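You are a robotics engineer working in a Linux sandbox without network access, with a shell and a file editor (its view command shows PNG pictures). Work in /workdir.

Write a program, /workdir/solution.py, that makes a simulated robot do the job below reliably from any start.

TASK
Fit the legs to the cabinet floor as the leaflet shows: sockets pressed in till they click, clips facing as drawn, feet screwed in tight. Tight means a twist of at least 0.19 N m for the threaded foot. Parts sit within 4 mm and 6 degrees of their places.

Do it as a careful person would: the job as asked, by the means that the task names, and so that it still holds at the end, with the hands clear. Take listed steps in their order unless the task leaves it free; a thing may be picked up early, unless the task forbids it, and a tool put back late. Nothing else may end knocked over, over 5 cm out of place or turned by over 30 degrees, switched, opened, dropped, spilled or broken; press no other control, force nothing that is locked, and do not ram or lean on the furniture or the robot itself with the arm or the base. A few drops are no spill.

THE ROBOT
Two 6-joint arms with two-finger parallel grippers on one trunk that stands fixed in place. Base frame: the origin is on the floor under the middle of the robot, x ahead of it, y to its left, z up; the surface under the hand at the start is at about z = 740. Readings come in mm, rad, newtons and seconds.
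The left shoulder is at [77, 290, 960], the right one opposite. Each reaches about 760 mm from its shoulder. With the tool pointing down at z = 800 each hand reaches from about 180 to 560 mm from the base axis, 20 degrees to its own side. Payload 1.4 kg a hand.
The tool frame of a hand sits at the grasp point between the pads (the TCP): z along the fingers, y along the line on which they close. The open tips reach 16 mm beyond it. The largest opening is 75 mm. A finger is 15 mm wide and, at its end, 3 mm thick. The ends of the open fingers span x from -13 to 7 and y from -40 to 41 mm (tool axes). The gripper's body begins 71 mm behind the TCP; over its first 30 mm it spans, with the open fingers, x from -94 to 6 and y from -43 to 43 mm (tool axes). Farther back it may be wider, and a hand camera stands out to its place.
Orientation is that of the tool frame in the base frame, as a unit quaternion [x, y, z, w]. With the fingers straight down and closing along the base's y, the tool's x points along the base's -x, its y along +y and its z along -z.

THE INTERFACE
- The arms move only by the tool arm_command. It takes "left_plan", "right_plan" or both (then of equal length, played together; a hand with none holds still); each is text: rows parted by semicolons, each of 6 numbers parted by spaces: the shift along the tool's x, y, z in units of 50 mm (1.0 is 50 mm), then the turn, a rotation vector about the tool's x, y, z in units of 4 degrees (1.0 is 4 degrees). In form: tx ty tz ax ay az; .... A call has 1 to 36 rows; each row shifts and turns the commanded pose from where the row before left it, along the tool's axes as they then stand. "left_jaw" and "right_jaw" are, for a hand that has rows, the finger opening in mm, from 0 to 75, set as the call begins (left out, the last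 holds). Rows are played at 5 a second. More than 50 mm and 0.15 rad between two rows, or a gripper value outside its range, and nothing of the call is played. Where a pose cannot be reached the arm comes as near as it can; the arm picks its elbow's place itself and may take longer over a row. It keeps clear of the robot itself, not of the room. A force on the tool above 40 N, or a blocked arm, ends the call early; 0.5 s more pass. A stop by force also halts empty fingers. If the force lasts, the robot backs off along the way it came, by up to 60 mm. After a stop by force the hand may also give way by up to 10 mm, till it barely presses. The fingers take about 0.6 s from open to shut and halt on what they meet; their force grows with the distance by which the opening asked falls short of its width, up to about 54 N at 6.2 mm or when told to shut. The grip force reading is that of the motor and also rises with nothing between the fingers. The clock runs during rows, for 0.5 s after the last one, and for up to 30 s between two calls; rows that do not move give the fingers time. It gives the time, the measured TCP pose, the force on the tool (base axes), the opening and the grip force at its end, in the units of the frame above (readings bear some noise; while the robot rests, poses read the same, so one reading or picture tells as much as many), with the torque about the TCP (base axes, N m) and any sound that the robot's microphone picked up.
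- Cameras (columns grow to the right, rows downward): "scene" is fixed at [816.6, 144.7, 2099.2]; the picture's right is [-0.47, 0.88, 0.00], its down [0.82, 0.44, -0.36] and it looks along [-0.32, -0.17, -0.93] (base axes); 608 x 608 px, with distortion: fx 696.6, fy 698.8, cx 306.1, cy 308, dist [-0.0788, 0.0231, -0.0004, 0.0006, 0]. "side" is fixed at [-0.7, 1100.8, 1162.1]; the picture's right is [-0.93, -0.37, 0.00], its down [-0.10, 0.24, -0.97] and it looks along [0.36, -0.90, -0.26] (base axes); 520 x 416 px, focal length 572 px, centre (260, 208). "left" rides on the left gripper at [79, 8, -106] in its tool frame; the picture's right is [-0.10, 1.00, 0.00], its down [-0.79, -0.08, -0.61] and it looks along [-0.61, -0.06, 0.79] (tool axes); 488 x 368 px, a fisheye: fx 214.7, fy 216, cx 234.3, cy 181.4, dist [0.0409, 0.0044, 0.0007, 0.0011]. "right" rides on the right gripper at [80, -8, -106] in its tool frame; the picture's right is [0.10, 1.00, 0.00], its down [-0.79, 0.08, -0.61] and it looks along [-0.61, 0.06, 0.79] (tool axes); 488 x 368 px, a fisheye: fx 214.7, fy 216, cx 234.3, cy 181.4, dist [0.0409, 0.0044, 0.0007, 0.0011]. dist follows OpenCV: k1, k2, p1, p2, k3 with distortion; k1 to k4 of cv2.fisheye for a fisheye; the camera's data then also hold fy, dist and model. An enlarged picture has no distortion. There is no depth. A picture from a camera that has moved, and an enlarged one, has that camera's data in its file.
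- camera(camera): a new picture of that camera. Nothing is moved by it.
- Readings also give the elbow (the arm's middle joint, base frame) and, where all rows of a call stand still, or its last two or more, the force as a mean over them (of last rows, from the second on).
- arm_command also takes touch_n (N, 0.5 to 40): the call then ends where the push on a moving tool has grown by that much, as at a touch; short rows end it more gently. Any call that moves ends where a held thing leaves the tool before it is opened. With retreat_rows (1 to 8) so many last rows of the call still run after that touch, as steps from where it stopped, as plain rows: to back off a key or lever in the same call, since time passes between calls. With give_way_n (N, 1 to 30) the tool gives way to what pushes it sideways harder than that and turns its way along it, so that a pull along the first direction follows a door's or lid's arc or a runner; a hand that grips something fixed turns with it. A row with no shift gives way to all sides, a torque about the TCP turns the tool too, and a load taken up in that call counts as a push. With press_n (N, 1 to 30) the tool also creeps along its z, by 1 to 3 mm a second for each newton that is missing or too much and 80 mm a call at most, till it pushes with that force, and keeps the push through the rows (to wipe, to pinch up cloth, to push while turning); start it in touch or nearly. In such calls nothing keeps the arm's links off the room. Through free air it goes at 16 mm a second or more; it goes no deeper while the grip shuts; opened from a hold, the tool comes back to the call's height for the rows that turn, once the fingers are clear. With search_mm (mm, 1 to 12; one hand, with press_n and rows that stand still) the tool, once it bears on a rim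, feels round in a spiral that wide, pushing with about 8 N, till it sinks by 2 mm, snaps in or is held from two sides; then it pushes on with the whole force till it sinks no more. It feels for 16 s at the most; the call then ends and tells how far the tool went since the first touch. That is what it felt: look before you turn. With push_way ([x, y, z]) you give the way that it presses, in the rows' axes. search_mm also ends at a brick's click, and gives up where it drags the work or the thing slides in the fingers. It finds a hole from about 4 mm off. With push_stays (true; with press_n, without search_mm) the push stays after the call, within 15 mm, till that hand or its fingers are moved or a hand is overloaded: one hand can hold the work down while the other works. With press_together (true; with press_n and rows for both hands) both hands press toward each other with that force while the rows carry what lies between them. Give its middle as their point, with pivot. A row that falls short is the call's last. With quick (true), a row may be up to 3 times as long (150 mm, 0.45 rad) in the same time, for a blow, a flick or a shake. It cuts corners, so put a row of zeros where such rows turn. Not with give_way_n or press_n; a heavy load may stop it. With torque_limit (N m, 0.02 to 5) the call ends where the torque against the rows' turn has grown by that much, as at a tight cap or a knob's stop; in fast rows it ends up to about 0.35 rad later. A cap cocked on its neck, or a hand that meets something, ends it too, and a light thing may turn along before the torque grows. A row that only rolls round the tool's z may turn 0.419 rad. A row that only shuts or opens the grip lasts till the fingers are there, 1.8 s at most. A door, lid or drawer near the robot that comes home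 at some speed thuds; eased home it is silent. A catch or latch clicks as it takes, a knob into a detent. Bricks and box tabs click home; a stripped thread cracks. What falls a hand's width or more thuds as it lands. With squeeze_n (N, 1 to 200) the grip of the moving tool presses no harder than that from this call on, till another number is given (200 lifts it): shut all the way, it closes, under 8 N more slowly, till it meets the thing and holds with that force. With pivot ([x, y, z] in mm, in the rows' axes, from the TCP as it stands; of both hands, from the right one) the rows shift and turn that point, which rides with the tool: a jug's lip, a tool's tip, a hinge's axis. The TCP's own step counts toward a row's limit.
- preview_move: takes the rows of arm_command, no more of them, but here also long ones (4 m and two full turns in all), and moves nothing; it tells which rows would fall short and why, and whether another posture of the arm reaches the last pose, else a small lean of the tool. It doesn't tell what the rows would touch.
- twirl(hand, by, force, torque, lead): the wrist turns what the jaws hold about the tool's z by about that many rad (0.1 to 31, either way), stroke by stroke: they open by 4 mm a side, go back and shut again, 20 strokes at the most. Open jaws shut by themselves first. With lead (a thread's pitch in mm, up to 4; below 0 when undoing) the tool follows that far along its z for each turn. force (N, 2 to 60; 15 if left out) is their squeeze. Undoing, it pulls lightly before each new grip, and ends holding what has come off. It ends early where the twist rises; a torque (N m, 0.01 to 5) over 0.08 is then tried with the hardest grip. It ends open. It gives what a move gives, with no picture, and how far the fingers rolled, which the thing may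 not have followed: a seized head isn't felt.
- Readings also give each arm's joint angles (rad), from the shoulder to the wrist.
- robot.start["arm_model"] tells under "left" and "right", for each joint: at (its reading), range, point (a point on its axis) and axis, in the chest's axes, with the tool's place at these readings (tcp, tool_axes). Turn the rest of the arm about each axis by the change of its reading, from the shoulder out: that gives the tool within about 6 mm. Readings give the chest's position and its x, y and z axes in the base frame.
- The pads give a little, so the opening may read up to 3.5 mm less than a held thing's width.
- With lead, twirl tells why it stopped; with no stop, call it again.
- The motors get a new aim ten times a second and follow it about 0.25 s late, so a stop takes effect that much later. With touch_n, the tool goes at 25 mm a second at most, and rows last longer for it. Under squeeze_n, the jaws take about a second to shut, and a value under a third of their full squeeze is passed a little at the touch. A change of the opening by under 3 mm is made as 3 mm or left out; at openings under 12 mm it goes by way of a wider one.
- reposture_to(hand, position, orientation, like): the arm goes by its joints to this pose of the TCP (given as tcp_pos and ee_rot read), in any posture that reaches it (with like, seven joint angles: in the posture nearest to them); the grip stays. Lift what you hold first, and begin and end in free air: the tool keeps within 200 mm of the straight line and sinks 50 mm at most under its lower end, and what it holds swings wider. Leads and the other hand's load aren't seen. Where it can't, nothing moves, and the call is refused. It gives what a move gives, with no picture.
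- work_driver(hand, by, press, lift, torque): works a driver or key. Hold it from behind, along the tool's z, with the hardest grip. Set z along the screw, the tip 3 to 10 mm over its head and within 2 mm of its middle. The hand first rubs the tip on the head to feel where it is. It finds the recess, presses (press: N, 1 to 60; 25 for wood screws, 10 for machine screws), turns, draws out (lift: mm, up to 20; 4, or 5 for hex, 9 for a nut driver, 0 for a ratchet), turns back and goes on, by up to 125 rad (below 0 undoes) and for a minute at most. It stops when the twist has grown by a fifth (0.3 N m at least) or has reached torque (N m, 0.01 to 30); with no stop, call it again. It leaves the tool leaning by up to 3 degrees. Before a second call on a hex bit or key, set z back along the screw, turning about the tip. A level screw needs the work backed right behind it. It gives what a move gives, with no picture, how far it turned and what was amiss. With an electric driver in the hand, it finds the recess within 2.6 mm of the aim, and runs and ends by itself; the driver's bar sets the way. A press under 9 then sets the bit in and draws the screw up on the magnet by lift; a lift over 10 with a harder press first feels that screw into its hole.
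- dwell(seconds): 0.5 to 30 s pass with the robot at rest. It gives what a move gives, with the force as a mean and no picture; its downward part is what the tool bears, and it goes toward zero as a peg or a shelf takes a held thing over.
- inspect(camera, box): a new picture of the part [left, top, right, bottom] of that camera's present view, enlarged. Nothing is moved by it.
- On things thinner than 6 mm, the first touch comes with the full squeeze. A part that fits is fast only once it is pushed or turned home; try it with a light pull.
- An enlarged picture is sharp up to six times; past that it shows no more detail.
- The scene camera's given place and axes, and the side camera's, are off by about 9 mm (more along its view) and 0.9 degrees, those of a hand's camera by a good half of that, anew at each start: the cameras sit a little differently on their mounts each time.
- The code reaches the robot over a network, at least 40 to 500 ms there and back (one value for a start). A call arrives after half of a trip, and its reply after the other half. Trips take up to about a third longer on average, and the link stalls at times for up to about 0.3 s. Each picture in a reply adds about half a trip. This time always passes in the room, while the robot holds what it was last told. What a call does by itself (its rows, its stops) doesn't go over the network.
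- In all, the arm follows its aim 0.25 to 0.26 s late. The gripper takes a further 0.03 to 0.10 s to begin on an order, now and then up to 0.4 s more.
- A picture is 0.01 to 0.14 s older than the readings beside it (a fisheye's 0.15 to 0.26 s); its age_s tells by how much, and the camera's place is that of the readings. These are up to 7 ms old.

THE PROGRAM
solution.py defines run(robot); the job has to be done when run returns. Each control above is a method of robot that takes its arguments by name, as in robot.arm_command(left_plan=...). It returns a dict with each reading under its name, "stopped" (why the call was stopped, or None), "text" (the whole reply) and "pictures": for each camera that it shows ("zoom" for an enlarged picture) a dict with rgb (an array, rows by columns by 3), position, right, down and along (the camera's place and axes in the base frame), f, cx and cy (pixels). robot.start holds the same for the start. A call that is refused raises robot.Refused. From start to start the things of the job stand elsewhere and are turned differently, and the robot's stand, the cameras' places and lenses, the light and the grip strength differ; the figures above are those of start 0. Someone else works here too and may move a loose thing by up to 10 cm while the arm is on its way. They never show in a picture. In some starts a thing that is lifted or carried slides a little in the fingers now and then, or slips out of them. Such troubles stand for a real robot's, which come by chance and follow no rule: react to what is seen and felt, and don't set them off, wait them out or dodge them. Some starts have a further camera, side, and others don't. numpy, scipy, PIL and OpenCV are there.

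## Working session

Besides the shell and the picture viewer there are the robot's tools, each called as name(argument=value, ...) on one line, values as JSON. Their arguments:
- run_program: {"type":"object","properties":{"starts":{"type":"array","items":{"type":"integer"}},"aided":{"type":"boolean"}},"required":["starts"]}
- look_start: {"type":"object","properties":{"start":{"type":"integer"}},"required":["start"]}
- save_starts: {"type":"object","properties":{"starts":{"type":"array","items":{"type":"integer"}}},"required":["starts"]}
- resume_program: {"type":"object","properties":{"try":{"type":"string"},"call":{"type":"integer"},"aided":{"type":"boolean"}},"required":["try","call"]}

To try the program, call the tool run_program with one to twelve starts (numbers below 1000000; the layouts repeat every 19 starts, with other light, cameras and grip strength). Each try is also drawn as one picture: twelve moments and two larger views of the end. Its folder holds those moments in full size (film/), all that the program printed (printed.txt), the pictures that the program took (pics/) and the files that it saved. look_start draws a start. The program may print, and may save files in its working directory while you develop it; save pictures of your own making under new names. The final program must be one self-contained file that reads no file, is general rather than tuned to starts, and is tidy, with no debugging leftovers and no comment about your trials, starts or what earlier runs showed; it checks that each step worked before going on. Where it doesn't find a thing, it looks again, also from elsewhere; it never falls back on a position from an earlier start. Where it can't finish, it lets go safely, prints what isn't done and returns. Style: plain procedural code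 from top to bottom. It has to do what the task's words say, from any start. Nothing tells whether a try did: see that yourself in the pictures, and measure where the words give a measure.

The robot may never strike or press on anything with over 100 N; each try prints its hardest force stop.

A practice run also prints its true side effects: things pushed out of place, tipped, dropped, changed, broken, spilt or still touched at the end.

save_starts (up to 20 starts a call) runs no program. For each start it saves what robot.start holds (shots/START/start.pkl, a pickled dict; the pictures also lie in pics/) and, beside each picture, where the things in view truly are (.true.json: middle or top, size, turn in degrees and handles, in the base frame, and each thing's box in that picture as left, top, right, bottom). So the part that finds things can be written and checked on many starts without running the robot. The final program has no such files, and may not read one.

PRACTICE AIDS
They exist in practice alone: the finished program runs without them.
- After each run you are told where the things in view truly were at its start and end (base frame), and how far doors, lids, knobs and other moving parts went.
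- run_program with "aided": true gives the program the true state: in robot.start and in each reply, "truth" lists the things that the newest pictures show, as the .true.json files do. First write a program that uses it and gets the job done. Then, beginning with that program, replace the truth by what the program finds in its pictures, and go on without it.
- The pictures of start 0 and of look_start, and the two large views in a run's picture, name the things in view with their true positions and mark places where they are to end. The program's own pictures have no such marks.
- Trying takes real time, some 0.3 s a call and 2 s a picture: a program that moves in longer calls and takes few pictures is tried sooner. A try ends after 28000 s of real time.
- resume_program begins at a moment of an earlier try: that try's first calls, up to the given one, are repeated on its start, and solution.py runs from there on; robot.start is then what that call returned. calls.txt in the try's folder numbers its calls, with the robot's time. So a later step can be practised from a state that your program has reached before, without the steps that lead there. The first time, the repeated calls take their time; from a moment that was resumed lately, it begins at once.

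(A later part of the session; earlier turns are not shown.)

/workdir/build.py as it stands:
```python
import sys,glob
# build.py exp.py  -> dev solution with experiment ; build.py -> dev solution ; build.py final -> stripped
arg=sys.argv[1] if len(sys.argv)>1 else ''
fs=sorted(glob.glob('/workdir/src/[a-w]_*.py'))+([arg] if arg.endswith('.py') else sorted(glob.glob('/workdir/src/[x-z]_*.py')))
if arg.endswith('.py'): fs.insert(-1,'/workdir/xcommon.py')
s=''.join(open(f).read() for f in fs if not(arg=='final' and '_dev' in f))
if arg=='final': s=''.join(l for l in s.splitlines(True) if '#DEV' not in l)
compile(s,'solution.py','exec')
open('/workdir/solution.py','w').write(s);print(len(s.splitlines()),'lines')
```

```bash
cd /workdir && mv exp.py exp_old.py && python3 build.py && cat src/a_kin.py src/b_cam.py src/b_dev.py src/c_fit.py
```

```text
2037 lines
import itertools

import cv2
import numpy as np
from scipy.spatial import ConvexHull
from scipy.spatial.transform import Rotation as Rot

UP = np.array([0.0, 0.0, 1.0])

def frame(R=np.eye(3), p=(0, 0, 0)):
    T = np.zeros(np.broadcast_shapes(np.shape(R)[:-2], np.shape(p)[:-1]) + (4, 4))
    T[..., :3, :3] = R
    T[..., :3, 3] = p
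    T[..., 3, 3] = 1
    return T

def turn(v):
    v = np.array(v, float)
    return Rot.from_rotvec(v.reshape(-1, 3)).as_matrix().reshape(v.shape + (3,))

def turn_of(R):
    return Rot.from_matrix(np.reshape(R, (-1, 3, 3))).as_rotvec().reshape(np.shape(R)[:-1])

def unit(v):
    return v / (np.linalg.norm(v, axis=-1, keepdims=True) + 1e-12)

def moved(T, P):
    P = np.asarray(P, float)
    return P @ np.swapaxes(T[..., :3, :3], -1, -2) + (T[..., None, :3, 3] if P.ndim > 1 else T[..., :3, 3])

def nudge(x):
    return frame(turn(x[..., 3:]), x[..., :3])

def gap(A, B):
    """The nudge, in A's axes, that takes frame A to frame B."""
    D = np.linalg.inv(A) @ B
    return np.concatenate([D[..., :3, 3], turn_of(D[..., :3, :3])], -1)

def raised(T, by):
    return frame(p=np.multiply.outer(by, UP)) @ T

def drawn_back(T, by):
    return T @ frame(p=np.multiply.outer(by, -UP))

def read_chain(start, hand):
    model = start["arm_model"][hand]
    used = [i for i, a in enumerate(model["axis"]) if np.linalg.norm(a) > 0.5]
    origin = np.round(np.array(start["chest position"], float))
    axis, point = unit(np.array(model["axis"], float)[used]), np.array(model["point"])[used] + origin
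    twist = np.zeros((6, 4, 4))
    twist[:, :3, :3] = np.cross(np.eye(3), axis[:, None])
    twist[:, :3, 3] = np.cross(point, axis)
    axes = Rot.from_matrix(np.array(model["tool_axes"], float).T).as_matrix()
    chain = {"used": used, "at": np.array(model["at"])[used], "range": np.array(model["range"])[used],
             "point": point, "axis": axis, "twist": twist, "tool": frame(axes, np.array(model["tcp"]) + origin)}
    return dict(chain, upright=skeleton(chain, np.zeros(6)))

def skeleton(chain, q):
    """The tool's pose, and the axis of each joint with a point on it."""
    d = (q - chain["at"])[..., None, None]
    links = np.eye(4) + np.sin(d) * chain["twist"] + (1 - np.cos(d)) * (chain["twist"] @ chain["twist"])
    for i in range(1, 6):
        links[..., i, :, :] = links[..., i - 1, :, :] @ links[..., i, :, :]
    axes = (links[..., :3, :3] @ chain["axis"][..., None])[..., 0]
    points = (links[..., :3, :3] @ chain["point"][..., None])[..., 0] + links[..., :3, 3]
    return links[..., 5, :, :] @ chain["tool"], axes, points

def forward(chain, q):
    """The tool's pose and its Jacobian in the base's axes."""
    T, axes, points = skeleton(chain, q)
    return T, np.swapaxes(np.concatenate([np.cross(axes, T[..., None, :3, 3] - points), axes], -1), -1, -2)

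def solve_joints(chain, goal):
    """Closed-form joint angles of an arm with a turning base, three parallel hinges and two wrist joints."""
    T, axes, points = chain["upright"]
    base, shoulder, elbow, hinge = points[:4]
    wrist = np.array([points[5, 0], base[1], points[5, 2]])
    x, y, z = np.moveaxis(moved(goal @ np.linalg.inv(T), wrist) - base, -1, 0)
    heading = np.arctan2(y, x)
    M = turn(np.multiply.outer(-heading, UP)) @ goal[..., :3, :3] @ T[:3, :3].T
    s = np.sign(axes[4, 0])
    slant = np.arctan2(s * M[..., 0, 1], s * M[..., 2, 1]) % (2 * np.pi)
    last, fore, upper = wrist[2] - hinge[2], (hinge - elbow)[[0, 2]], elbow[2] - shoulder[2]
    out = np.hypot(x, y) + base[0] - shoulder[0] - last * np.sin(slant)
    up = z + base[2] - shoulder[2] - last * np.cos(slant)
    length = np.hypot(*fore)
    bend = np.arccos(np.clip((out ** 2 + up ** 2 - upper ** 2 - length ** 2) / (2 * upper * length), -1, 1))
    q2 = np.arctan2(out, up) - np.arctan2(length * np.sin(bend), upper + length * np.cos(bend))
    q3 = bend - np.arctan2(*fore)
    return np.stack([heading * np.sign(axes[0, 2]), q2, q3, slant - q2 - q3, np.arccos(np.clip(M[..., 1, 1], -1, 1)),
                     np.arctan2(s * M[..., 1, 0], -s * M[..., 1, 2])], -1)

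def inverse(chain, goal):
    """Joint angles for one pose or many, with the small skews of the true axes worked in."""
    q = solve_joints(chain, goal)
    better = solve_joints(chain, goal @ np.linalg.inv(skeleton(chain, q)[0]) @ goal)
    return np.where(np.abs(better - q).max(-1, keepdims=True) < 0.05, better, q)

def leeway(chain, q):
    """How far the tightest joint is from its stop, or the arm from full stretch or fold; below 0 is out of reach."""
    stops = np.minimum(q - chain["range"][:, 0], chain["range"][:, 1] - q).min(-1)
    return np.minimum.reduce([stops, (q[..., 2] - 0.45) / 2, 3.3 + q[..., 1] - q[..., 2]])

def view_of(picture):
    R = np.array([picture["right"], picture["down"], picture["along"]], float).T
    f = float(picture["f"])
    return {"rgb": np.asarray(picture["rgb"]), "T": frame(Rot.from_matrix(R).as_matrix(), picture["position"]),
            "f": np.array([f, picture.get("fy") or f], float), "c": np.array([picture["cx"], picture["cy"]], float) - 0.5,
            "model": picture.get("model"), "dist": picture.get("dist")}

def to_pixels(view, P):
    """Points in the camera's own axes -> pixels."""
    x, y, z = P[..., 0], P[..., 1], P[..., 2]
    if view["model"] == "fisheye":
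        k = view["dist"]
        r = np.hypot(x, y) + 1e-9
        t = np.arctan2(r, z)
        t2 = t * t
        s = t * (1 + t2 * (k[0] + t2 * (k[1] + t2 * (k[2] + t2 * k[3])))) / r
        x, y = x * s, y * s
    else:
        z = np.maximum(z, 1.0)
        x, y = x / z, y / z
        if view["dist"] is not None:
            k1, k2, p1, p2, k3 = view["dist"]
            r2 = np.minimum(x * x + y * y, 2.0)
            s = 1 + r2 * (k1 + r2 * (k2 + r2 * k3))
            x, y = x * s + 2 * p1 * x * y + p2 * (r2 + 2 * x * x), y * s + p1 * (r2 + 2 * y * y) + 2 * p2 * x * y
    return np.stack([x, y], -1) * view["f"] + view["c"]

def project(view, P):
    return to_pixels(view, (np.asarray(P, float) - view["T"][:3, 3]) @ view["T"][:3, :3])

def rays(view, uv):
    """Pixels -> unit directions in the base frame."""
    xy = (np.asarray(uv, float) - view["c"]) / view["f"]
    if view["model"] == "fisheye":
        k = view["dist"]
        r = np.linalg.norm(xy, axis=-1, keepdims=True) + 1e-9
        t = r.copy()
        for _ in range(12):
            t2 = t * t
            t = r / (1 + t2 * (k[0] + t2 * (k[1] + t2 * (k[2] + t2 * k[3]))))
        d = np.concatenate([xy / r * np.sin(t), np.cos(t)], -1)
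    else:
        d = np.concatenate([xy, np.ones_like(xy[..., :1])], -1)
        for _ in range(8 if view["dist"] is not None else 0):
            d[..., :2] += (uv - to_pixels(view, d)) / view["f"]
        d /= np.linalg.norm(d, axis=-1, keepdims=True)
    return d @ view["T"][:3, :3].T

def on_level(view, uv, z):
    d, o = rays(view, uv), view["T"][:3, 3]
    return o + d * ((z - o[2]) / np.minimum(d[..., 2:], -1e-3))

def sample(image, uv):
    uv = np.asarray(uv, np.float32)
    return cv2.remap(image, uv[..., 0], uv[..., 1], cv2.INTER_LINEAR, borderMode=cv2.BORDER_REPLICATE)
import pickle, time, os  #DEV
np.set_printoptions(suppress=True, precision=2, linewidth=200)  #DEV
KEPT, DEV = [], {"robot": None, "log": None, "centre": None}  #DEV
def keep(view):  #DEV
    view["n"] = getattr(DEV["robot"], "n", 0)  #DEV
    KEPT.append(view)  #DEV
def log(*a):  #DEV
    r = DEV["robot"]  #DEV
    print(*(["#%d t%.0f c%.0f" % (r.n, r.clock, time.process_time())] if r else []), *a, file=DEV["log"], flush=True)  #DEV
def show(x): return "(%.1f %.1f %.1f | %.1f %.1f %.1f)" % (*x[:3], *np.degrees(x[3:]))  #DEV
def notes(r): return [l for l in r["text"].split("\n") if not l.startswith(("left_", "right_", "clock", "chest")) and "joints allow" not in l and not l.startswith(("stops so", "stopped in"))]  #DEV
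def rep(arm, tag=""):  #DEV
    r, h = arm["reply"], arm["hand"]  #DEV
    log(tag, h[0], true_pose(arm)[:3, 3].round(1), "F", r.get(h + "_mean force", r[h + "_wrist_force"]), "Q", r[h + "_torque"], "w", r[h + "_gripper_width"], (r["stopped"] or "")[28:110], notes(r) or "")  #DEV
def versus(part, tag="", fresh=False):  #DEV
    r = DEV["robot"]  #DEV
    if not r or not r.truth: return  #DEV
    if fresh: r.camera(camera="scene")  #DEV
    kind, T = part["kind"], part["T"]  #DEV
    mid = moved(T, [13 * (kind == "clip"), 0, HEIGHT[kind] / 2])  #DEV
    ts = [t for t in r.truth if kind in t["name"]]  #DEV
    if not ts: return log("   truth", tag, kind, "not seen")  #DEV
    t = min(ts, key=lambda t: np.linalg.norm(np.array(t["centre"]) - DEV["centre"] - mid))  #DEV
    yaw = np.degrees(np.arctan2(T[1, 0], T[0, 0])) + 90  #DEV
    log("   truth", tag, kind, np.array(t["centre"]) - DEV["centre"], "est-truth", (mid - t["centre"] + DEV["centre"]).round(1), "tilt %s/%.1f" % (t["tilt"], np.degrees(np.arccos(min(1, T[2, 2])))), "yaw %s" % t["yaw"] + ("/%.1f" % ((yaw + 180) % 360 - 180) if kind == "clip" else ""), t["foot_top_z"])  #DEV
def leg_state(hole, tag=""):  #DEV
    r = DEV["robot"]  #DEV
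    if not r or not r.truth: return  #DEV
    r.camera(camera="scene")  #DEV
    near = [t for t in r.truth if np.hypot(*(np.array(t["centre"]) - DEV["centre"])[:2] - hole) < 30]  #DEV
    axis = next((np.array(t["centre"][:2]) for t in near if "socket" in t["name"]), DEV["centre"][:2] + hole)  #DEV
    log("   LEG", tag, " ".join("%s(%d %d z%d t%d y%d)" % (t["name"].split()[-1][0], *(t["centre"][:2] - axis), t["foot_top_z"][0], t["tilt"], t["yaw"]) for t in sorted(near, key=lambda t: t["centre"][2]) if "socket" not in t["name"]))  #DEV

BLUE, GREY, ORANGE, DARK = range(4)

def layers(view):
    """Images in which the floor, the board, a clip and a black part stand above what lies round them."""
    if "layers" not in view:
        v = np.log(cv2.GaussianBlur(view["rgb"].astype(np.float32), (0, 0), 0.6) + 60)
        view["layers"] = np.dstack([v[..., 2], v[..., 1], v[..., 0] - 0.7 * v[..., 1] - 0.3 * v[..., 2], 1.2 * v[..., 2] - 2.2 * v[..., 0]])
    return view["layers"]

def in_sight(view, uv, margin=3):
    h, w = view["rgb"].shape[:2]
    ok = (uv[..., 0] > margin) & (uv[..., 0] < w - 1 - margin) & (uv[..., 1] > margin) & (uv[..., 1] < h - 1 - margin)
    if view["model"] == "fisheye":
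        ok &= np.linalg.norm((uv - view["c"]) / view["f"], axis=-1) < 1.13
    if "hidden" in view:
        ij = np.clip(np.round(uv), 0, [w - 1, h - 1]).astype(int)
        ok &= view["hidden"][ij[..., 1], ij[..., 0]] == 0
    return ok

def hull_order(V, eye):
    """Indices of a convex piece's corners that form its outline as seen from eye."""
    d = V - eye
    z = unit(unit(d).mean(0))
    x = unit(np.cross(z, np.eye(3)[np.abs(z).argmin()]))
    flat = np.stack([d @ x, d @ np.cross(z, x)], 1) / np.maximum(d @ z, 1e-3)[:, None]
    return cv2.convexHull((1000 * flat).astype(np.float32), returnPoints=False)[:, 0]

def sight_planes(V, eye):
    """Outline corners of a convex piece, and the outward normals of the planes from eye through its outline."""
    ring = V[hull_order(V, eye)]
    n = unit(np.cross(ring - eye, np.roll(ring, -1, 0) - eye))
    return ring, n * -np.sign(n @ (V.mean(0) - eye))[:, None]

def outline(pieces, eye, layer, step=1.5):
    """Edge points of the silhouette of several convex pieces: places, outward ways, layers."""
    cones = [sight_planes(V, eye) for V in pieces]
    points, ways = [], []
    for i, (ring, n) in enumerate(cones):
        side = np.roll(ring, -1, 0) - ring
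        seen = np.linalg.norm(np.cross(side, unit(ring - eye)), axis=1) + 1e-9
        ends = np.cumsum(seen)
        at = np.arange(step / 2, ends[-1], step)
        k = np.searchsorted(ends, at)
        P = ring[k] + side[k] * (1 - (ends[k] - at) / seen[k])[:, None]
        free = np.ones(len(P), bool)
        for j, (_, m) in enumerate(cones):
            if j != i:
                free &= ((P + 0.6 * n[k] - eye) @ m.T).max(1) > 0
        points.append(P[free])
        ways.append(n[k][free])
    P = np.vstack(points)
    return P, np.vstack(ways), np.full(len(P), layer)

def paint(view, pieces, T=np.eye(4), grow=0):
    """Mask of the pixels that convex pieces cover."""
    mask = np.zeros(view["rgb"].shape[:2], np.uint8)
    for V in pieces:
        V = moved(T, V)
        if view["model"] != "fisheye" and ((V - view["T"][:3, 3]) @ view["T"][:3, 2]).max() < 5:
            continue
        ring = V[hull_order(V, view["T"][:3, 3])]
        t = np.arange(12 if len(ring) < 12 else 3)[None, :, None] / (12 if len(ring) < 12 else 3)
        P = ring[:, None] + t * (np.roll(ring, -1, 0) - ring)[:, None]
        uv = np.clip(project(view, P.reshape(-1, 3)), -8000, 8000)
        cv2.fillPoly(mask, [np.round(8 * uv).astype(np.int32)], 1, shift=3)
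    return cv2.dilate(mask, cv2.getStructuringElement(cv2.MORPH_ELLIPSE, (2 * grow + 1,) * 2)) if grow else mask

def edge_pixels(view, P, way):
    """Pixels of edge points, the edges' normals in the picture, and pixels along these per mm of the points."""
    uv = project(view, P)
    G = np.stack([project(view, P + e) - uv for e in 0.01 * np.eye(3)], 2) / 0.01
    t = np.einsum("nij,nj->ni", G, np.cross(way, P - view["T"][:3, 3]))
    n = unit(np.stack([t[:, 1], -t[:, 0]], 1))
    n *= np.sign(np.einsum("ni,nij,nj->n", n, G, way))[:, None]
    return uv, n, np.einsum("ni,nij->nj", n, G)

def find_drops(image, layer, uv, n, reach, least):
    """Along each normal, the offset and height of the best step down within reach."""
    steps = np.arange(-reach - 1.5, reach + 1.51, 0.5)
    t = np.stack([n[:, 1], -n[:, 0]], 1)
    at = uv[:, None] + steps[None, :, None] * n[:, None]
    rows = np.arange(len(uv))
    line = sum(sample(image, at + k * t[:, None])[rows, :, layer] for k in (-1, 0, 1)) / 3
    drop = line[:, :-4] - line[:, 4:]
    a, b, c = drop[:, :-2], drop[:, 1:-1], drop[:, 2:]
    merit = np.where((b >= a) & (b > c) & (b > least), np.abs(b) ** 0.7, 0) / (1 + (steps[3:-3] / reach) ** 2)
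    i = merit.argmax(1)
    sign = np.where(layer == DARK, -1, 1)[:, None]
    near = sign * np.exp(2 * sign * line[rows[:, None], i[:, None] + np.arange(7)])
    slope = np.maximum(near[:, :-1] - near[:, 1:], 0) ** 2 + 1e-12
    offset = steps[i + 3] + slope @ np.linspace(-1.25, 1.25, 6) / slope.sum(1)
    return offset, np.where(merit[rows, i] > 0, b[rows, i], 0)

def fit_edges(views, edges_of, place, doubt, reaches, x=None, blur=0.0):
    """Fits the pose place(x) of a shape to the pictures, with x drawn toward 0 by its doubt.

    edges_of(eye) gives the shape's edges in its own frame; reaches are the search widths in pixels of each round;
    blur is how many pixels the whole outline may seem swollen or shrunk.
    Gives x, the number of edge points matched, the number in sight, and the information matrix of x.
    """
    doubt = np.asarray(doubt, float)
    x = np.append(np.zeros(len(doubt)) if x is None else x, 0.0)
    prior = np.diag(np.append(1 / doubt ** 2, 1))
    for reach in reaches:
        T = place(x[:-1])
        slopes = [(place(x[:-1] + e) - T) / e.sum() for e in np.diag(1e-3 * doubt)]
        found = []
        for view in views:
            P, way, layer = edges_of(moved(np.linalg.inv(T), view["T"][:3, 3]))
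            uv, n, G = edge_pixels(view, moved(T, P), way @ T[:3, :3].T)
            ok = in_sight(view, uv)
            if ok.any():
                uv = uv + blur * x[-1] * n
                offset, height = find_drops(layers(view), layer[ok], uv[ok], n[ok], reach, 0.06)
                J = np.stack([np.sum(G[ok] * moved(S, P[ok]), 1) for S in slopes], 1)
                found.append(np.column_stack([offset, height, J, np.full(len(J), blur)]))
                view["fit"] = (uv[ok], n[ok], offset, height)  #DEV
        if not found:
            return x[:-1], 0, 0, prior[:-1, :-1]
        found = np.vstack(found)
        offset, height, J = found[:, 0], found[:, 1], found[:, 2:]
        scale = max(0.45 * reach, 0.9)
        d = np.zeros(len(x))
        for s in (2 * scale, 1.4 * scale, scale, scale):
            w = np.minimum(height / 0.2, 1) * np.maximum(0, 1 - ((offset - J @ d) / s) ** 2) ** 2 / scale ** 2
            H = J.T @ (J * w[:, None]) + prior
            d = np.linalg.solve(H, J.T @ (w * offset) - prior @ x)
        x = x + d
    DEV["swell"] = blur * x[-1]  #DEV
    return x[:-1], int(np.sum((height > 0) & (np.abs(offset - J @ d) < scale))), len(offset), H[:-1, :-1]
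```

```bash
cd /workdir && cat src/d_shapes.py src/e_locate.py src/f_arm.py src/g_move.py src/h_look.py
```

```text
TABLE_Z, BOARD_Z, FLOOR_Z = 740.0, 752.0, 770.0
FLOOR_X, FLOOR_Y, GREEN = 132.0, 210.0, 18.0
BOARD = (-175.0, 144.5, -440.0, 440.0)
HOLE_X, HOLE_Y, HOLE_R = 85.0, 160.0, 17.5
HOLES = [(HOLE_X, HOLE_Y), (HOLE_X, -HOLE_Y), (-HOLE_X, HOLE_Y), (-HOLE_X, -HOLE_Y)]

def drum(r, z0, z1, n=32, top=None):
    t = np.arange(n) * 2 * np.pi / n
    return np.array([(s * np.cos(a), s * np.sin(a), z) for z, s in ((z0, r), (z1, top or r)) for a in t])

def block(x0, x1, y0, y1, z0, z1):
    return np.array([(x, y, z) for x in (x0, x1) for y in (y0, y1) for z in (z0, z1)], float)

def bevelled(x0, x1, y0, y1, z0, z1):
    return np.vstack([block(x0 + a, x1 - a, y0 + b, y1 - b, z0 + c, z1 - c) for a, b, c in 0.8 - 0.8 * np.eye(3)])

def ring_piece(a0, a1):
    return np.array([(r * np.cos(a), r * np.sin(a), z) for a in np.radians([a0, a1]) for r in (16.7, 20.9) for z in (0.1, 13.9)])

# A part's frame lies at the middle of its underside, with z along its axis; a clip's plate faces its x.
SHAPES = {"socket": [drum(17, 0, 11), drum(28, 11, 14.5), drum(21.2, 14.5, 41, top=20.3)],
          "tube": [drum(16, 0, 105)],
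          "foot": [np.vstack([drum(9, 0, 0)[:32], drum(11, 2, 33)]), drum(27.7, 33, 44)],
          "clip": [ring_piece(a, a + 17.5) for a in np.arange(14) * 17.5 - 122.5]
                  + [bevelled(17.5, 33.5, -6.9, 6.9, 0, 14), bevelled(31.4, 36, -21.7, 21.7, 0, 14)]}
BAND_Z, BORE_R = 92.0, 12.1
HEIGHT = {kind: max(V[:, 2].max() for V in pieces) for kind, pieces in SHAPES.items()}
MIDDLE = {kind: np.array([8.0 * (kind == "clip"), 0, HEIGHT[kind] / 2]) for kind in SHAPES}
# The turns in degrees, about the part's x or y, in which it can rest on a level top.
RESTS = {"socket": [(0, 0), (0, 45), (0, 106), (0, 180)], "tube": [(0, 0), (0, 90)], "foot": [(0, 0), (0, 62), (0, 180)],
         "clip": [(0, 0), (0, 90), (90, 0), (0, -90)]}
FINGER = [(14, -5.7, 6.5, 2.4), (-16, -29, 10, 5.5), (-54, -50, 12, 25)]
SHELF = block(-80, 160, -430, 430, 750, 850)
# What stands round the floor: the leaflet, the rag, the cloth, the back wall and the board's holders.
FIXTURES = ([np.array([(x, y, z) for y in (-135, 305) for x, z in ((168, 740), (375, 1005), (440, 740))], float),
             block(165, 350, -430, -165, 740, 805), block(-200, 200, -760, -465, 740, 760), block(470, 500, -900, 460, 740, 1150)]
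            + [drum(r, BOARD_Z, BOARD_Z + h, 12) + [x, side * y, 0] for side in (-1, 1)
               for x, y, r, h in ((43, 262, 22, 10), (109, 262, 22, 10), (37, 345, 18, 22), (120, 345, 18, 22))])

# All places are kept in the floor's frame. The floor lies loose, so the bench and the scene camera have poses in it.
WORLD = {"bench": np.eye(4), "scene": None}

def ground(x, y):
    """The height of the top that lies at x, y."""
    u, v = (a * x + b * y + c for a, b, _, c in np.linalg.inv(WORLD["bench"])[:2])
    on_board = (u > BOARD[0]) & (u < BOARD[1]) & (v > BOARD[2]) & (v < BOARD[3])
    return np.where((np.abs(x) < FLOOR_X) & (np.abs(y) < FLOOR_Y), FLOOR_Z, np.where(on_board, BOARD_Z, TABLE_Z))

def resting(kind, rest, heading=0.0, x=0.0, y=0.0, z=None):
    """The pose of a part that rests in this way with its middle over x, y."""
    R = turn(heading * UP) @ turn(np.radians([*rest, 0]))
    low = (np.vstack(SHAPES[kind]) @ R[2]).min()
    return frame(R, np.r_[[x, y] - R[:2] @ MIDDLE[kind], (ground(x, y) if z is None else z) - low])

def middle(part):
    return moved(part["T"], MIDDLE[part["kind"]])

def open_holes(parts):
    return [hole for hole in HOLES if not any(p.get("hole") == hole for p in parts)]

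def hulls(parts):
    return [moved(p["T"], np.vstack(SHAPES[p["kind"]])) for p in parts]

def faces(V):
    """The planes that bound a convex piece, as rows of an outward normal and an offset."""
    return np.unique(np.round(ConvexHull(V).equations, 5), axis=0)

FACES = {kind: [faces(V) for V in pieces] for kind, pieces in SHAPES.items()}

def outside_by(kind, P):
    """About how far points in a part's frame lie outside it; below 0 is inside."""
    return np.min([(P @ F[:, :3].T + F[:, 3]).max(-1) for F in FACES[kind]], 0)

def finger_pieces(opening):
    """Both fingers in the tool frame, from sections of (z, back x, front x, thickness)."""
    rings = [[(x, opening / 2 + y, z) for x in (back, front) for y in (0, thick)] for z, back, front, thick in FINGER]
    return [np.array(a + b) * [1, side, 1] for side in (-1, 1) for a, b in zip(rings, rings[1:])]

def jaw_pieces(opening):
    return finger_pieces(opening) + [block(-70, 12, side * opening / 2, side * (opening / 2 + 26), -68, -54) for side in (-1, 1)]

PALM = [block(-70, 11, -43, 43, -68, -58), block(-94, 6, -43, 43, -101, -68), drum(32, -200, -90, 12) - [44, 0, 0]]
CAMERA = [block(74, 100, -22, 22, -130, -102), block(0, 85, -12, 12, -122, -110)]

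def bench_edges(eye, holes):
    """Edges of the floor and its board that eye can see, in the floor's frame: places, outward ways, layers."""
    parts = []
    def line(a, b, z, way, layer, step, T=np.eye(4)):
        n = int(np.hypot(b[0] - a[0], b[1] - a[1]) / step)
        P = np.linspace([*a, z], [*b, z], n + 2)[1:-1]
        parts.append(np.column_stack([moved(T, P), np.tile([*T[:3, :2] @ way, layer], (n, 1))]))
    white = FLOOR_Y - GREEN
    for s in (-1, 1):
        line((s * FLOOR_X, -FLOOR_Y), (s * FLOOR_X, white), FLOOR_Z, (s, 0), BLUE, 5)
    line((-FLOOR_X, -FLOOR_Y), (FLOOR_X, -FLOOR_Y), FLOOR_Z, (0, -1), BLUE, 4)
    line((-FLOOR_X, white), (FLOOR_X, white), FLOOR_Z, (0, 1), BLUE, 4)
    x0, x1, y0, y1 = BOARD
    for a, b, way in (((x0, y0), (x0, y1), (-1, 0)), ((x1, y0), (x1, y1), (1, 0)),
                      ((x0, y0), (x1, y0), (0, -1)), ((x0, y1), (x1, y1), (0, 1))):
        line(a, b, BOARD_Z, way, GREY, 6, WORLD["bench"])
    for x, y in holes:
        way = drum(1, 0, 0, 24)[:24]
        parts.append(np.column_stack([HOLE_R * way + [x, y, FLOOR_Z], -way, np.full(24, BLUE)]))
    E = np.vstack(parts)
    through = E[:, :2] + (eye[:2] - E[:, :2]) * (FLOOR_Z + 2 - BOARD_Z) / (eye[2] - BOARD_Z)
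    E = E[(E[:, 2] > BOARD_Z) | np.any(np.abs(through) > [FLOOR_X + 2, FLOOR_Y + 2], 1)]
    return E[:, :3], E[:, 3:6], E[:, 6].astype(int)

def find_floor(view):
    """The floor's rough pose in the frame in which the view is placed, from the white panel and its green edge."""
    step = 4.0
    x, y = np.meshgrid(np.arange(-300, 900, step), np.arange(-650, 650, step), indexing="ij")
    rgb = np.log(sample(view["rgb"], project(view, np.dstack([x, y, np.full(x.shape, FLOOR_Z)]))).astype(np.float32) + 40)
    white, green = rgb[..., 2], np.clip(rgb[..., 1] - rgb[..., 0], -0.1, 0.3)
    u, v = np.meshgrid(*[step * np.arange(-70, 71)] * 2, indexing="ij")
    best = (-np.inf,)
    for yaw in np.radians(np.arange(-30, 31, 1.5)):
        a, b = np.abs(u * np.cos(yaw) + v * np.sin(yaw)), v * np.cos(yaw) - u * np.sin(yaw)
        out = np.maximum(a - FLOOR_X, np.maximum(b - FLOOR_Y + GREEN, -b - FLOOR_Y))
        inside, outside = (out < 0) & (out > -16), (out > 0) & (out < 16)
        stripe = (a < FLOOR_X) & (b > FLOOR_Y - GREEN) & (b < FLOOR_Y)
        merit = (cv2.filter2D(white, -1, inside / inside.sum() - outside / outside.sum())
                 + cv2.filter2D(green, -1, stripe / stripe.sum() - inside / inside.sum()))
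        i = merit.argmax()
        best = max(best, (merit.flat[i], yaw, x.flat[i], y.flat[i]))
    return frame(turn(best[1] * UP), [best[2], best[3], 0])

def locate(view, holes, doubt, sweep=0.0, about=np.eye(4)):
    """Corrects a camera's pose by the floor's and the board's edges in its picture.

    The doubt is that of a nudge of the frame `about` that rides with the camera; sweep is a turn to search over.
    Gives the edge points matched, those in sight and the nudge's information matrix.
    """
    pivot = view["T"] @ about
    edges = bench_edges(view["T"][:3, 3], holes)
    place = lambda x: pivot @ np.linalg.inv(pivot @ nudge(x))
    starts = [np.zeros(6)]
    if sweep:
        P, way, layer = (e[::2] for e in edges)
        uv, n, _ = edge_pixels(view, P, way)
        step = 4 / view["f"][0]
        across = np.arange(-sweep, sweep + 1e-6, step)
        turns = np.array([(a, b, c) for a in across for b in across for c in np.linspace(-0.6, 0.6, 5) * sweep])
        uv = to_pixels(view, moved(np.linalg.inv(view["T"]), P) @ turn(turns))
        drop = (sample(layers(view), uv - 4 * n) - sample(layers(view), uv + 4 * n))[:, np.arange(len(P)), layer]
        merit = np.sum(np.clip(drop, -0.3, 0.3) * in_sight(view, uv), 1)
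        for _ in range(5):
            best = turns[merit.argmax()]
            starts.append(gap(pivot, view["T"] @ frame(turn(best)) @ about))
            merit[np.linalg.norm(turns - best, axis=1) < 2.5 * step] = -1e9
    ways = [(14, 10, 8, 6, 4, 3, 2, 2)] if sweep else [(9, 6, 4, 3, 2, 2), (4, 3, 2, 2)]
    x, matched, seen, H = max((fit_edges([view], lambda eye: edges, place, doubt, reaches, x) for x in starts for reaches in ways),
                              key=lambda fit: fit[1])
    fit_edges([view], lambda eye: edges, place, doubt, (2,), x)  #DEV
    view["T"] = pivot @ nudge(x) @ np.linalg.inv(about)
    return matched, seen, H - np.diag(1 / np.asarray(doubt) ** 2)

ROW = np.r_[[50.0] * 3, [np.radians(4)] * 3]
STIFFNESS = np.array([80.0, 80.0, 80.0, 10.0, 10.0, 10.0])
# How far friction keeps each joint behind its aim, going up and going down, and how much more for each N m that it bears.
LAG = np.array([[7.5, 6.5, 14, 10, 10, 10], [5.5, 6.5, 17, 16, 10, 9]]) / 1000
LOADED_LAG = np.array([0, 0.0018, 0, 0, 0, 0])
# What may part the true hand from its readings: the stand's place, each joint's zero, sag and play, the camera's seat.
DOUBTS = np.r_[25, 25, 4, 0.002, 0.002, 0.015, [0.04] * 6, 0, 0.002, 0.002, 0.006, 0.006, 0, [0.003] * 6, 1, 1, 1.5, [0.007] * 3]

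def make_arm(robot, hand, stand):
    chain = read_chain(robot.start, hand)
    mount = np.linalg.inv(chain["tool"]) @ view_of(robot.start["pictures"][hand])["T"]
    return {"robot": robot, "hand": hand, "side": 1 if hand == "left" else -1, "chain": chain, "stand": stand,
            "given mount": mount, "mount": mount, "errors": np.zeros(len(DOUBTS)), "sights": [], "rest": np.eye(4),
            "q": chain["at"].copy(), "goal": None, "aim": None, "way": np.zeros(6), "lag": LAG.copy(),
            "jaw": 75.0, "width": 75.0, "held": None, "grip": np.eye(4), "clicked": False, "shy": 0.0}

def order(arm, control, **settings):
    """Calls one of the robot's controls and keeps this arm's readings."""
    reply = getattr(arm["robot"], control)(**settings)
    hand, chain = arm["hand"], arm["chain"]
    q = np.array(reply[hand + "_joint angles"])[chain["used"]]
    T, J = forward(chain, q)
    miss = np.r_[reply[hand + "_tcp_pos"] - T[:3, 3], turn_of(Rot.from_quat(reply[hand + "_ee_rot"]).as_matrix() @ T[:3, :3].T)]
    weight = np.r_[[20.0] * 3, [1500.0] * 3]
    arm["q"] = q + np.linalg.lstsq(np.vstack([J * weight[:, None], 2000 * np.eye(6)]), np.r_[miss * weight, np.zeros(6)], rcond=None)[0]
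    arm["width"] = reply[hand + "_gripper_width"]
    arm["clicked"] |= "snap" in reply["text"]
    arm["reply"] = reply  #DEV
    return reply

def weight_torques(chain, q):
    """About each joint, the torque of the arm's own weight, roughly, in N m."""
    T, axes, points = skeleton(chain, q)
    lumps = np.concatenate([points[..., 2:, :], moved(T, [[-35, 0, -90]])], -2)
    borne = np.array([1.2, 0.7, 0.3, 0.3, 0.7]) * (np.arange(2, 7) > np.arange(6)[:, None])
    lever = borne @ lumps - borne.sum(1)[:, None] * points
    return 9.8e-3 * np.sum(np.cross(UP, lever) * axes, -1)

def bend(arm, q, way):
    e = arm["errors"]
    return e[6:12] + e[12:18] * weight_torques(arm["chain"], q) + e[18:24] * way

def true_pose(arm, q=None, way=None):
    """Where the tool truly is in the floor's frame, by default at the last readings."""
    q, way = (arm["q"], arm["way"]) if q is None else (q, 0 if way is None else way)
    e = arm["errors"]
    T = skeleton(arm["chain"], q + bend(arm, q, way))[0]
    return arm["stand"] @ nudge(e[:6]) @ T @ nudge(e[24:]) @ arm["rest"]

def joints_for(arm, T, way=0):
    """The joint readings at which the tool truly has the pose T."""
    e = arm["errors"]
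    bent = inverse(arm["chain"], np.linalg.inv(arm["stand"] @ nudge(e[:6])) @ T @ np.linalg.inv(nudge(e[24:]) @ arm["rest"]))
    return bent - bend(arm, bent - e[6:12], way)

def learn_errors(arm):
    """Fits the arm's errors to all the poses that its camera has given."""
    q, way, seen, weight = (np.array(v) for v in zip(*arm["sights"]))
    torques = weight_torques(arm["chain"], q)
    arm["rest"] = np.eye(4)
    for _ in range(3):
        e = arm["errors"]
        T, J = forward(arm["chain"], q + bend(arm, q, way))
        shifts = np.broadcast_to(np.eye(3), (len(q), 3, 3))
        stand = np.block([[shifts, np.cross(T[:, None, :3, 3], shifts)], [0 * shifts, shifts]])
        stand[:, :3, 3:] = np.swapaxes(np.cross(shifts, T[:, None, :3, 3]), 1, 2)
        A = np.concatenate([stand, J, J * torques[:, None], J * way[:, None]], 2)
        back = np.swapaxes(T[:, :3, :3], 1, 2)
        A = np.concatenate([np.concatenate([back @ A[:, :3], back @ A[:, 3:]], 1), np.broadcast_to(np.eye(6), J.shape)], 2)
        A = weight @ A * DOUBTS
        miss = (weight @ gap(true_pose(arm, q, way), seen)[..., None])[..., 0]
        z = e / np.maximum(DOUBTS, 1e-9)
        d = np.zeros(len(z))
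        trust = np.ones(len(q))
        for _ in range(3):
            W = A * trust[:, None, None]
            d = np.linalg.solve(np.einsum("nij,nik->jk", W, A) + np.eye(len(z)), np.einsum("nij,ni->j", W, miss) - z)
            trust = 1 / (1 + np.sum((miss - A @ d) ** 2, 1) / 12)
        arm["errors"] = e + d * DOUBTS
    miss = gap(true_pose(arm, q[-1], way[-1]), seen[-1])
    W = weight[-1].T @ weight[-1] * trust[-1] ** 0.5
    arm["rest"] = nudge(np.linalg.solve(W + np.diag(1 / np.r_[[0.9] * 3, [0.003] * 3] ** 2), W @ miss))

def as_plan(rows):
    return "; ".join(" ".join("%.6f" % v for v in row / ROW) for row in rows)

def anchor(arm):
    """Makes the commanded pose known again, where the arm stands, after a call that has left it somewhere else."""
    if arm["aim"] is None:
        chain = arm["chain"]
        q = np.clip(arm["q"], chain["range"][:, 0] + 0.01, chain["range"][:, 1] - 0.01)
        T = skeleton(chain, q)[0]
        like = np.zeros(7)
        like[chain["used"]] = q
        try:
            order(arm, "reposture_to", hand=arm["hand"], position=T[:3, 3].tolist(),
                  orientation=Rot.from_matrix(T[:3, :3]).as_quat().tolist(), like=like.tolist())
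        except arm["robot"].Refused as why:
            print("The arm goes on from where it stands:", why)
            log("REFUSED", why)  #DEV
        arm["aim"] = arm["goal"] = q

def spaced(arm, Q, step):
    """Joint angles on straight ways through Q, with the tool going about `step` mm at most between two."""
    out = []
    for a, b in zip(Q, Q[1:]):
        T = skeleton(arm["chain"], np.linspace(a, b, 9))[0]
        d = gap(T[:-1], T[1:])
        length = 8 * max(np.linalg.norm(d[:, :3], axis=1).max(), 310 * np.linalg.norm(d[:, 3:], axis=1).max())
        out.extend(np.linspace(a, b, int(length / step) + 2)[1:])
    return np.array(out)

def play(arm, Q, step=36, wait=0, jaw=None, push=(0, 0, 0), twist=(0, 0, 0), **settings):
    """Moves through the joint angles Q, leading each joint by its friction and by its share of a push and a twist."""
    anchor(arm)
    chain, hand = arm["chain"], arm["hand"]
    path = spaced(arm, [arm["goal"], *Q], step)
    aims, way = [], arm["way"]
    for a, b, torques in zip([arm["goal"], *path], path, weight_torques(chain, path)):
        way = np.where(np.abs(b - a) > 0.0008, np.sign(b - a), way)
        aims.append(b + way * (np.where(way > 0, *arm["lag"]) + LOADED_LAG * np.abs(torques)))
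    load = np.r_[np.asarray(push) @ arm["stand"][:3, :3] / 1000, np.asarray(twist) @ arm["stand"][:3, :3]]
    aims = np.array(aims) + load @ forward(chain, path)[1] / STIFFNESS
    aims = np.clip(aims, chain["range"][:, 0] + 0.004, chain["range"][:, 1] - 0.004)
    aims = np.vstack([arm["aim"], spaced(arm, [arm["aim"], *aims], 44), np.repeat(aims[-1:], wait, 0)])
    poses = skeleton(chain, aims)[0]
    rows = gap(poses[:-1], poses[1:])
    if jaw is not None:
        arm["jaw"] = settings[hand + "_jaw"] = float(jaw)
    for first in range(0, len(rows), 36):
        reply = order(arm, "arm_command", **{hand + "_plan": as_plan(rows[first:first + 36])}, **settings)
        if reply["stopped"] or "out of reach" in reply["text"]:
            arm["aim"] = None
            if "robot's body" in reply["text"]:
                arm["shy"], arm["way"] = arm["shy"] + 4, 0 * way
            log("STOP", reply["stopped"], notes(reply))  #DEV
            return reply
    arm["goal"], arm["aim"], arm["way"] = path[-1], aims[-1], way
    # A robot that has let off a hard push by itself is no longer commanded to where the rows have led.
    if push[2] < -15 and reply[hand + "_wrist_force"][2] < -0.3 * push[2]:
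        arm["aim"] = None
        log("LET OFF", reply[hand + "_wrist_force"])  #DEV
    return reply

def stay(arm, rows=1, jaw=None, **settings):
    """Holds the commanded pose, while the fingers or a push do their work."""
    if jaw is not None:
        arm["jaw"] = settings[arm["hand"] + "_jaw"] = float(jaw)
    return order(arm, "arm_command", **{arm["hand"] + "_plan": as_plan(np.zeros((rows, 6)))}, **settings)

def line(arm, B):
    """Joint angles that take the tool straight to the pose B from where it is meant to be."""
    anchor(arm)
    A = true_pose(arm, arm["goal"], arm["way"])
    onward = joints_for(arm, B, arm["way"]) - arm["goal"]
    d = gap(A, B)
    t = np.linspace(0, 1, int(max(np.linalg.norm(d[:3]) / 15, np.linalg.norm(d[3:]) / 0.08)) + 2)[1:, None]
    return joints_for(arm, A @ nudge(t * d), np.where(np.abs(onward) > 0.004, np.sign(onward), arm["way"]))

def settle(arm, T, then=-UP, point=(0, 0, 0), within=1.0, tries=4, run_up=10):
    """Brings the tool to T with every joint coming the way that it goes on in; gives how far `point` is off sideways."""
    q = joints_for(arm, T)
    onward = joints_for(arm, frame(p=run_up * then) @ T) - q
    way = np.where(np.abs(onward) > 1e-4 * run_up, np.sign(onward), np.where(arm["way"] < 0, -1, 1))
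    q = joints_for(arm, T, way)
    back = q - way * np.maximum(np.abs(onward), 0.004 + 8e-4 * run_up)
    for _ in range(tries):
        play(arm, [back, back, *np.linspace(back, q, 4)[1:]], wait=4)
        short = (q - arm["q"]) * way
        if np.abs(short).max() > 0.016:
            arm["aim"] = None
        else:
            arm["lag"][(way < 0).astype(int), np.arange(6)] += 0.5 * np.clip(short, -0.008, 0.008)
            arm["lag"] = np.clip(arm["lag"], LAG - 0.006, LAG + 0.009)
        off = moved(true_pose(arm), point) - moved(T, point)
        off = np.linalg.norm(off - then * (off @ then))
        log("  settle %.1f" % off, (short * 1e3).round())  #DEV
        if not within < off < 15:
            break
    return off

def take(arm, box=None):
    """A picture of the hand's camera, or an enlarged part of it, placed in the floor's frame by the arm's errors."""
    robot, hand = arm["robot"], arm["hand"]
    if box is None:
        view = view_of(robot.camera(camera=hand)["pictures"][hand])
    else:
        view = view_of(robot.inspect(camera=hand, box=[int(v) for v in box])["pictures"]["zoom"])
    arm["q"] = inverse(arm["chain"], view["T"] @ np.linalg.inv(arm["given mount"]))
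    view["T"] = true_pose(arm) @ arm["mount"]
    keep(view)  #DEV
    return view

def look(arm, parts):
    """Takes a picture, finds the hand's true pose from it and learns the arm's errors. Gives the picture."""
    view = take(arm)
    first = len(arm["sights"]) < 1
    if arm["held"]:
        arm["held"]["T"] = true_pose(arm) @ arm["grip"]
    hand = paint(view, jaw_pieces(arm["width"]) + PALM, true_pose(arm), 4)
    shelf = lambda grow: paint(view, [SHELF], arm["stand"] @ nudge(arm["errors"][:6]), grow)
    view["hidden"] = hand | shelf(8) | paint(view, hulls(parts), grow=4)
    holes, about = open_holes(parts), np.linalg.inv(arm["mount"])
    if len(arm["sights"]) < 3:
        matched, seen, H = locate(view, holes, np.r_[[25 if first else 10] * 3, [0.07] * 3], 0.2 if first else 0.08, about)
    else:
        matched, seen, H = locate(view, holes, np.r_[[4] * 3, [0.015] * 3], 0, about)
    before = true_pose(arm)  #DEV
    if matched > max(40, 0.45 * seen):
        spread = np.linalg.inv(H + np.diag(np.r_[[1e-4] * 3, [10] * 3])) + np.diag(np.r_[[0.6] * 3, [0.002] * 3] ** 2)
        arm["sights"].append((arm["q"], arm["way"], view["T"] @ about, np.linalg.cholesky(np.linalg.inv(spread)).T))
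        learn_errors(arm)
    log("  look %d/%d" % (matched, seen), show(gap(before, view["T"] @ about)), show(gap(before, true_pose(arm))))  #DEV
    view["T"] = true_pose(arm) @ arm["mount"]
    view["hidden"] = hand | shelf(5)
    if arm["held"]:
        arm["held"]["T"] = true_pose(arm) @ arm["grip"]
    return view

def close_up(arm, view, points):
    """An enlarged picture of the part of a view that shows these points."""
    uv = project(view, points)
    at, half = (uv.min(0) + uv.max(0)) / 2, max(np.ptp(uv, axis=0).max() / 2 + 8, 41)
    size = np.array(view["rgb"].shape[1::-1])
    half = min(half, size.min() / 2 - 1)
    at = np.clip(at, half, size - half)
    zoom = take(arm, [*(at - half), *(at + half)])
    zoom["hidden"] = paint(zoom, jaw_pieces(arm["width"]) + PALM, true_pose(arm), int(zoom["f"][0] / 100))
    return zoom

def seat_camera(arm):
    """Finds where the camera truly sits on the hand, from the fingertips against the white floor."""
    view = take(arm, (154, 101, 314, 261))
    view["T"] = arm["given mount"]
    def tips(eye):
        P, way, layer = outline(finger_pieces(arm["width"]), eye, DARK, 0.4)
        return P[P[:, 2] > -8], way[P[:, 2] > -8], layer[P[:, 2] > -8]
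    fits = [fit_edges([view], tips, nudge, np.r_[5, 5, 5, [0.002] * 3], (25, 16, 10, 6, 3, 2), [x, y, 0, 0, 0, 0])
            for x in (-5, 0, 5) for y in (-5, 0, 5)]
    x, matched, seen, _ = max(fits, key=lambda fit: fit[1])
    log("  seat", show(x), matched, seen)  #DEV
    if matched < 0.6 * seen or not seen:
        return False
    mount = np.linalg.inv(nudge(x)) @ arm["given mount"]
    arm["sights"] = [(q, way, T @ arm["mount"] @ np.linalg.inv(mount), weight) for q, way, T, weight in arm["sights"]]
    arm["mount"] = mount
    if arm["sights"]:
        learn_errors(arm)
    return True
```

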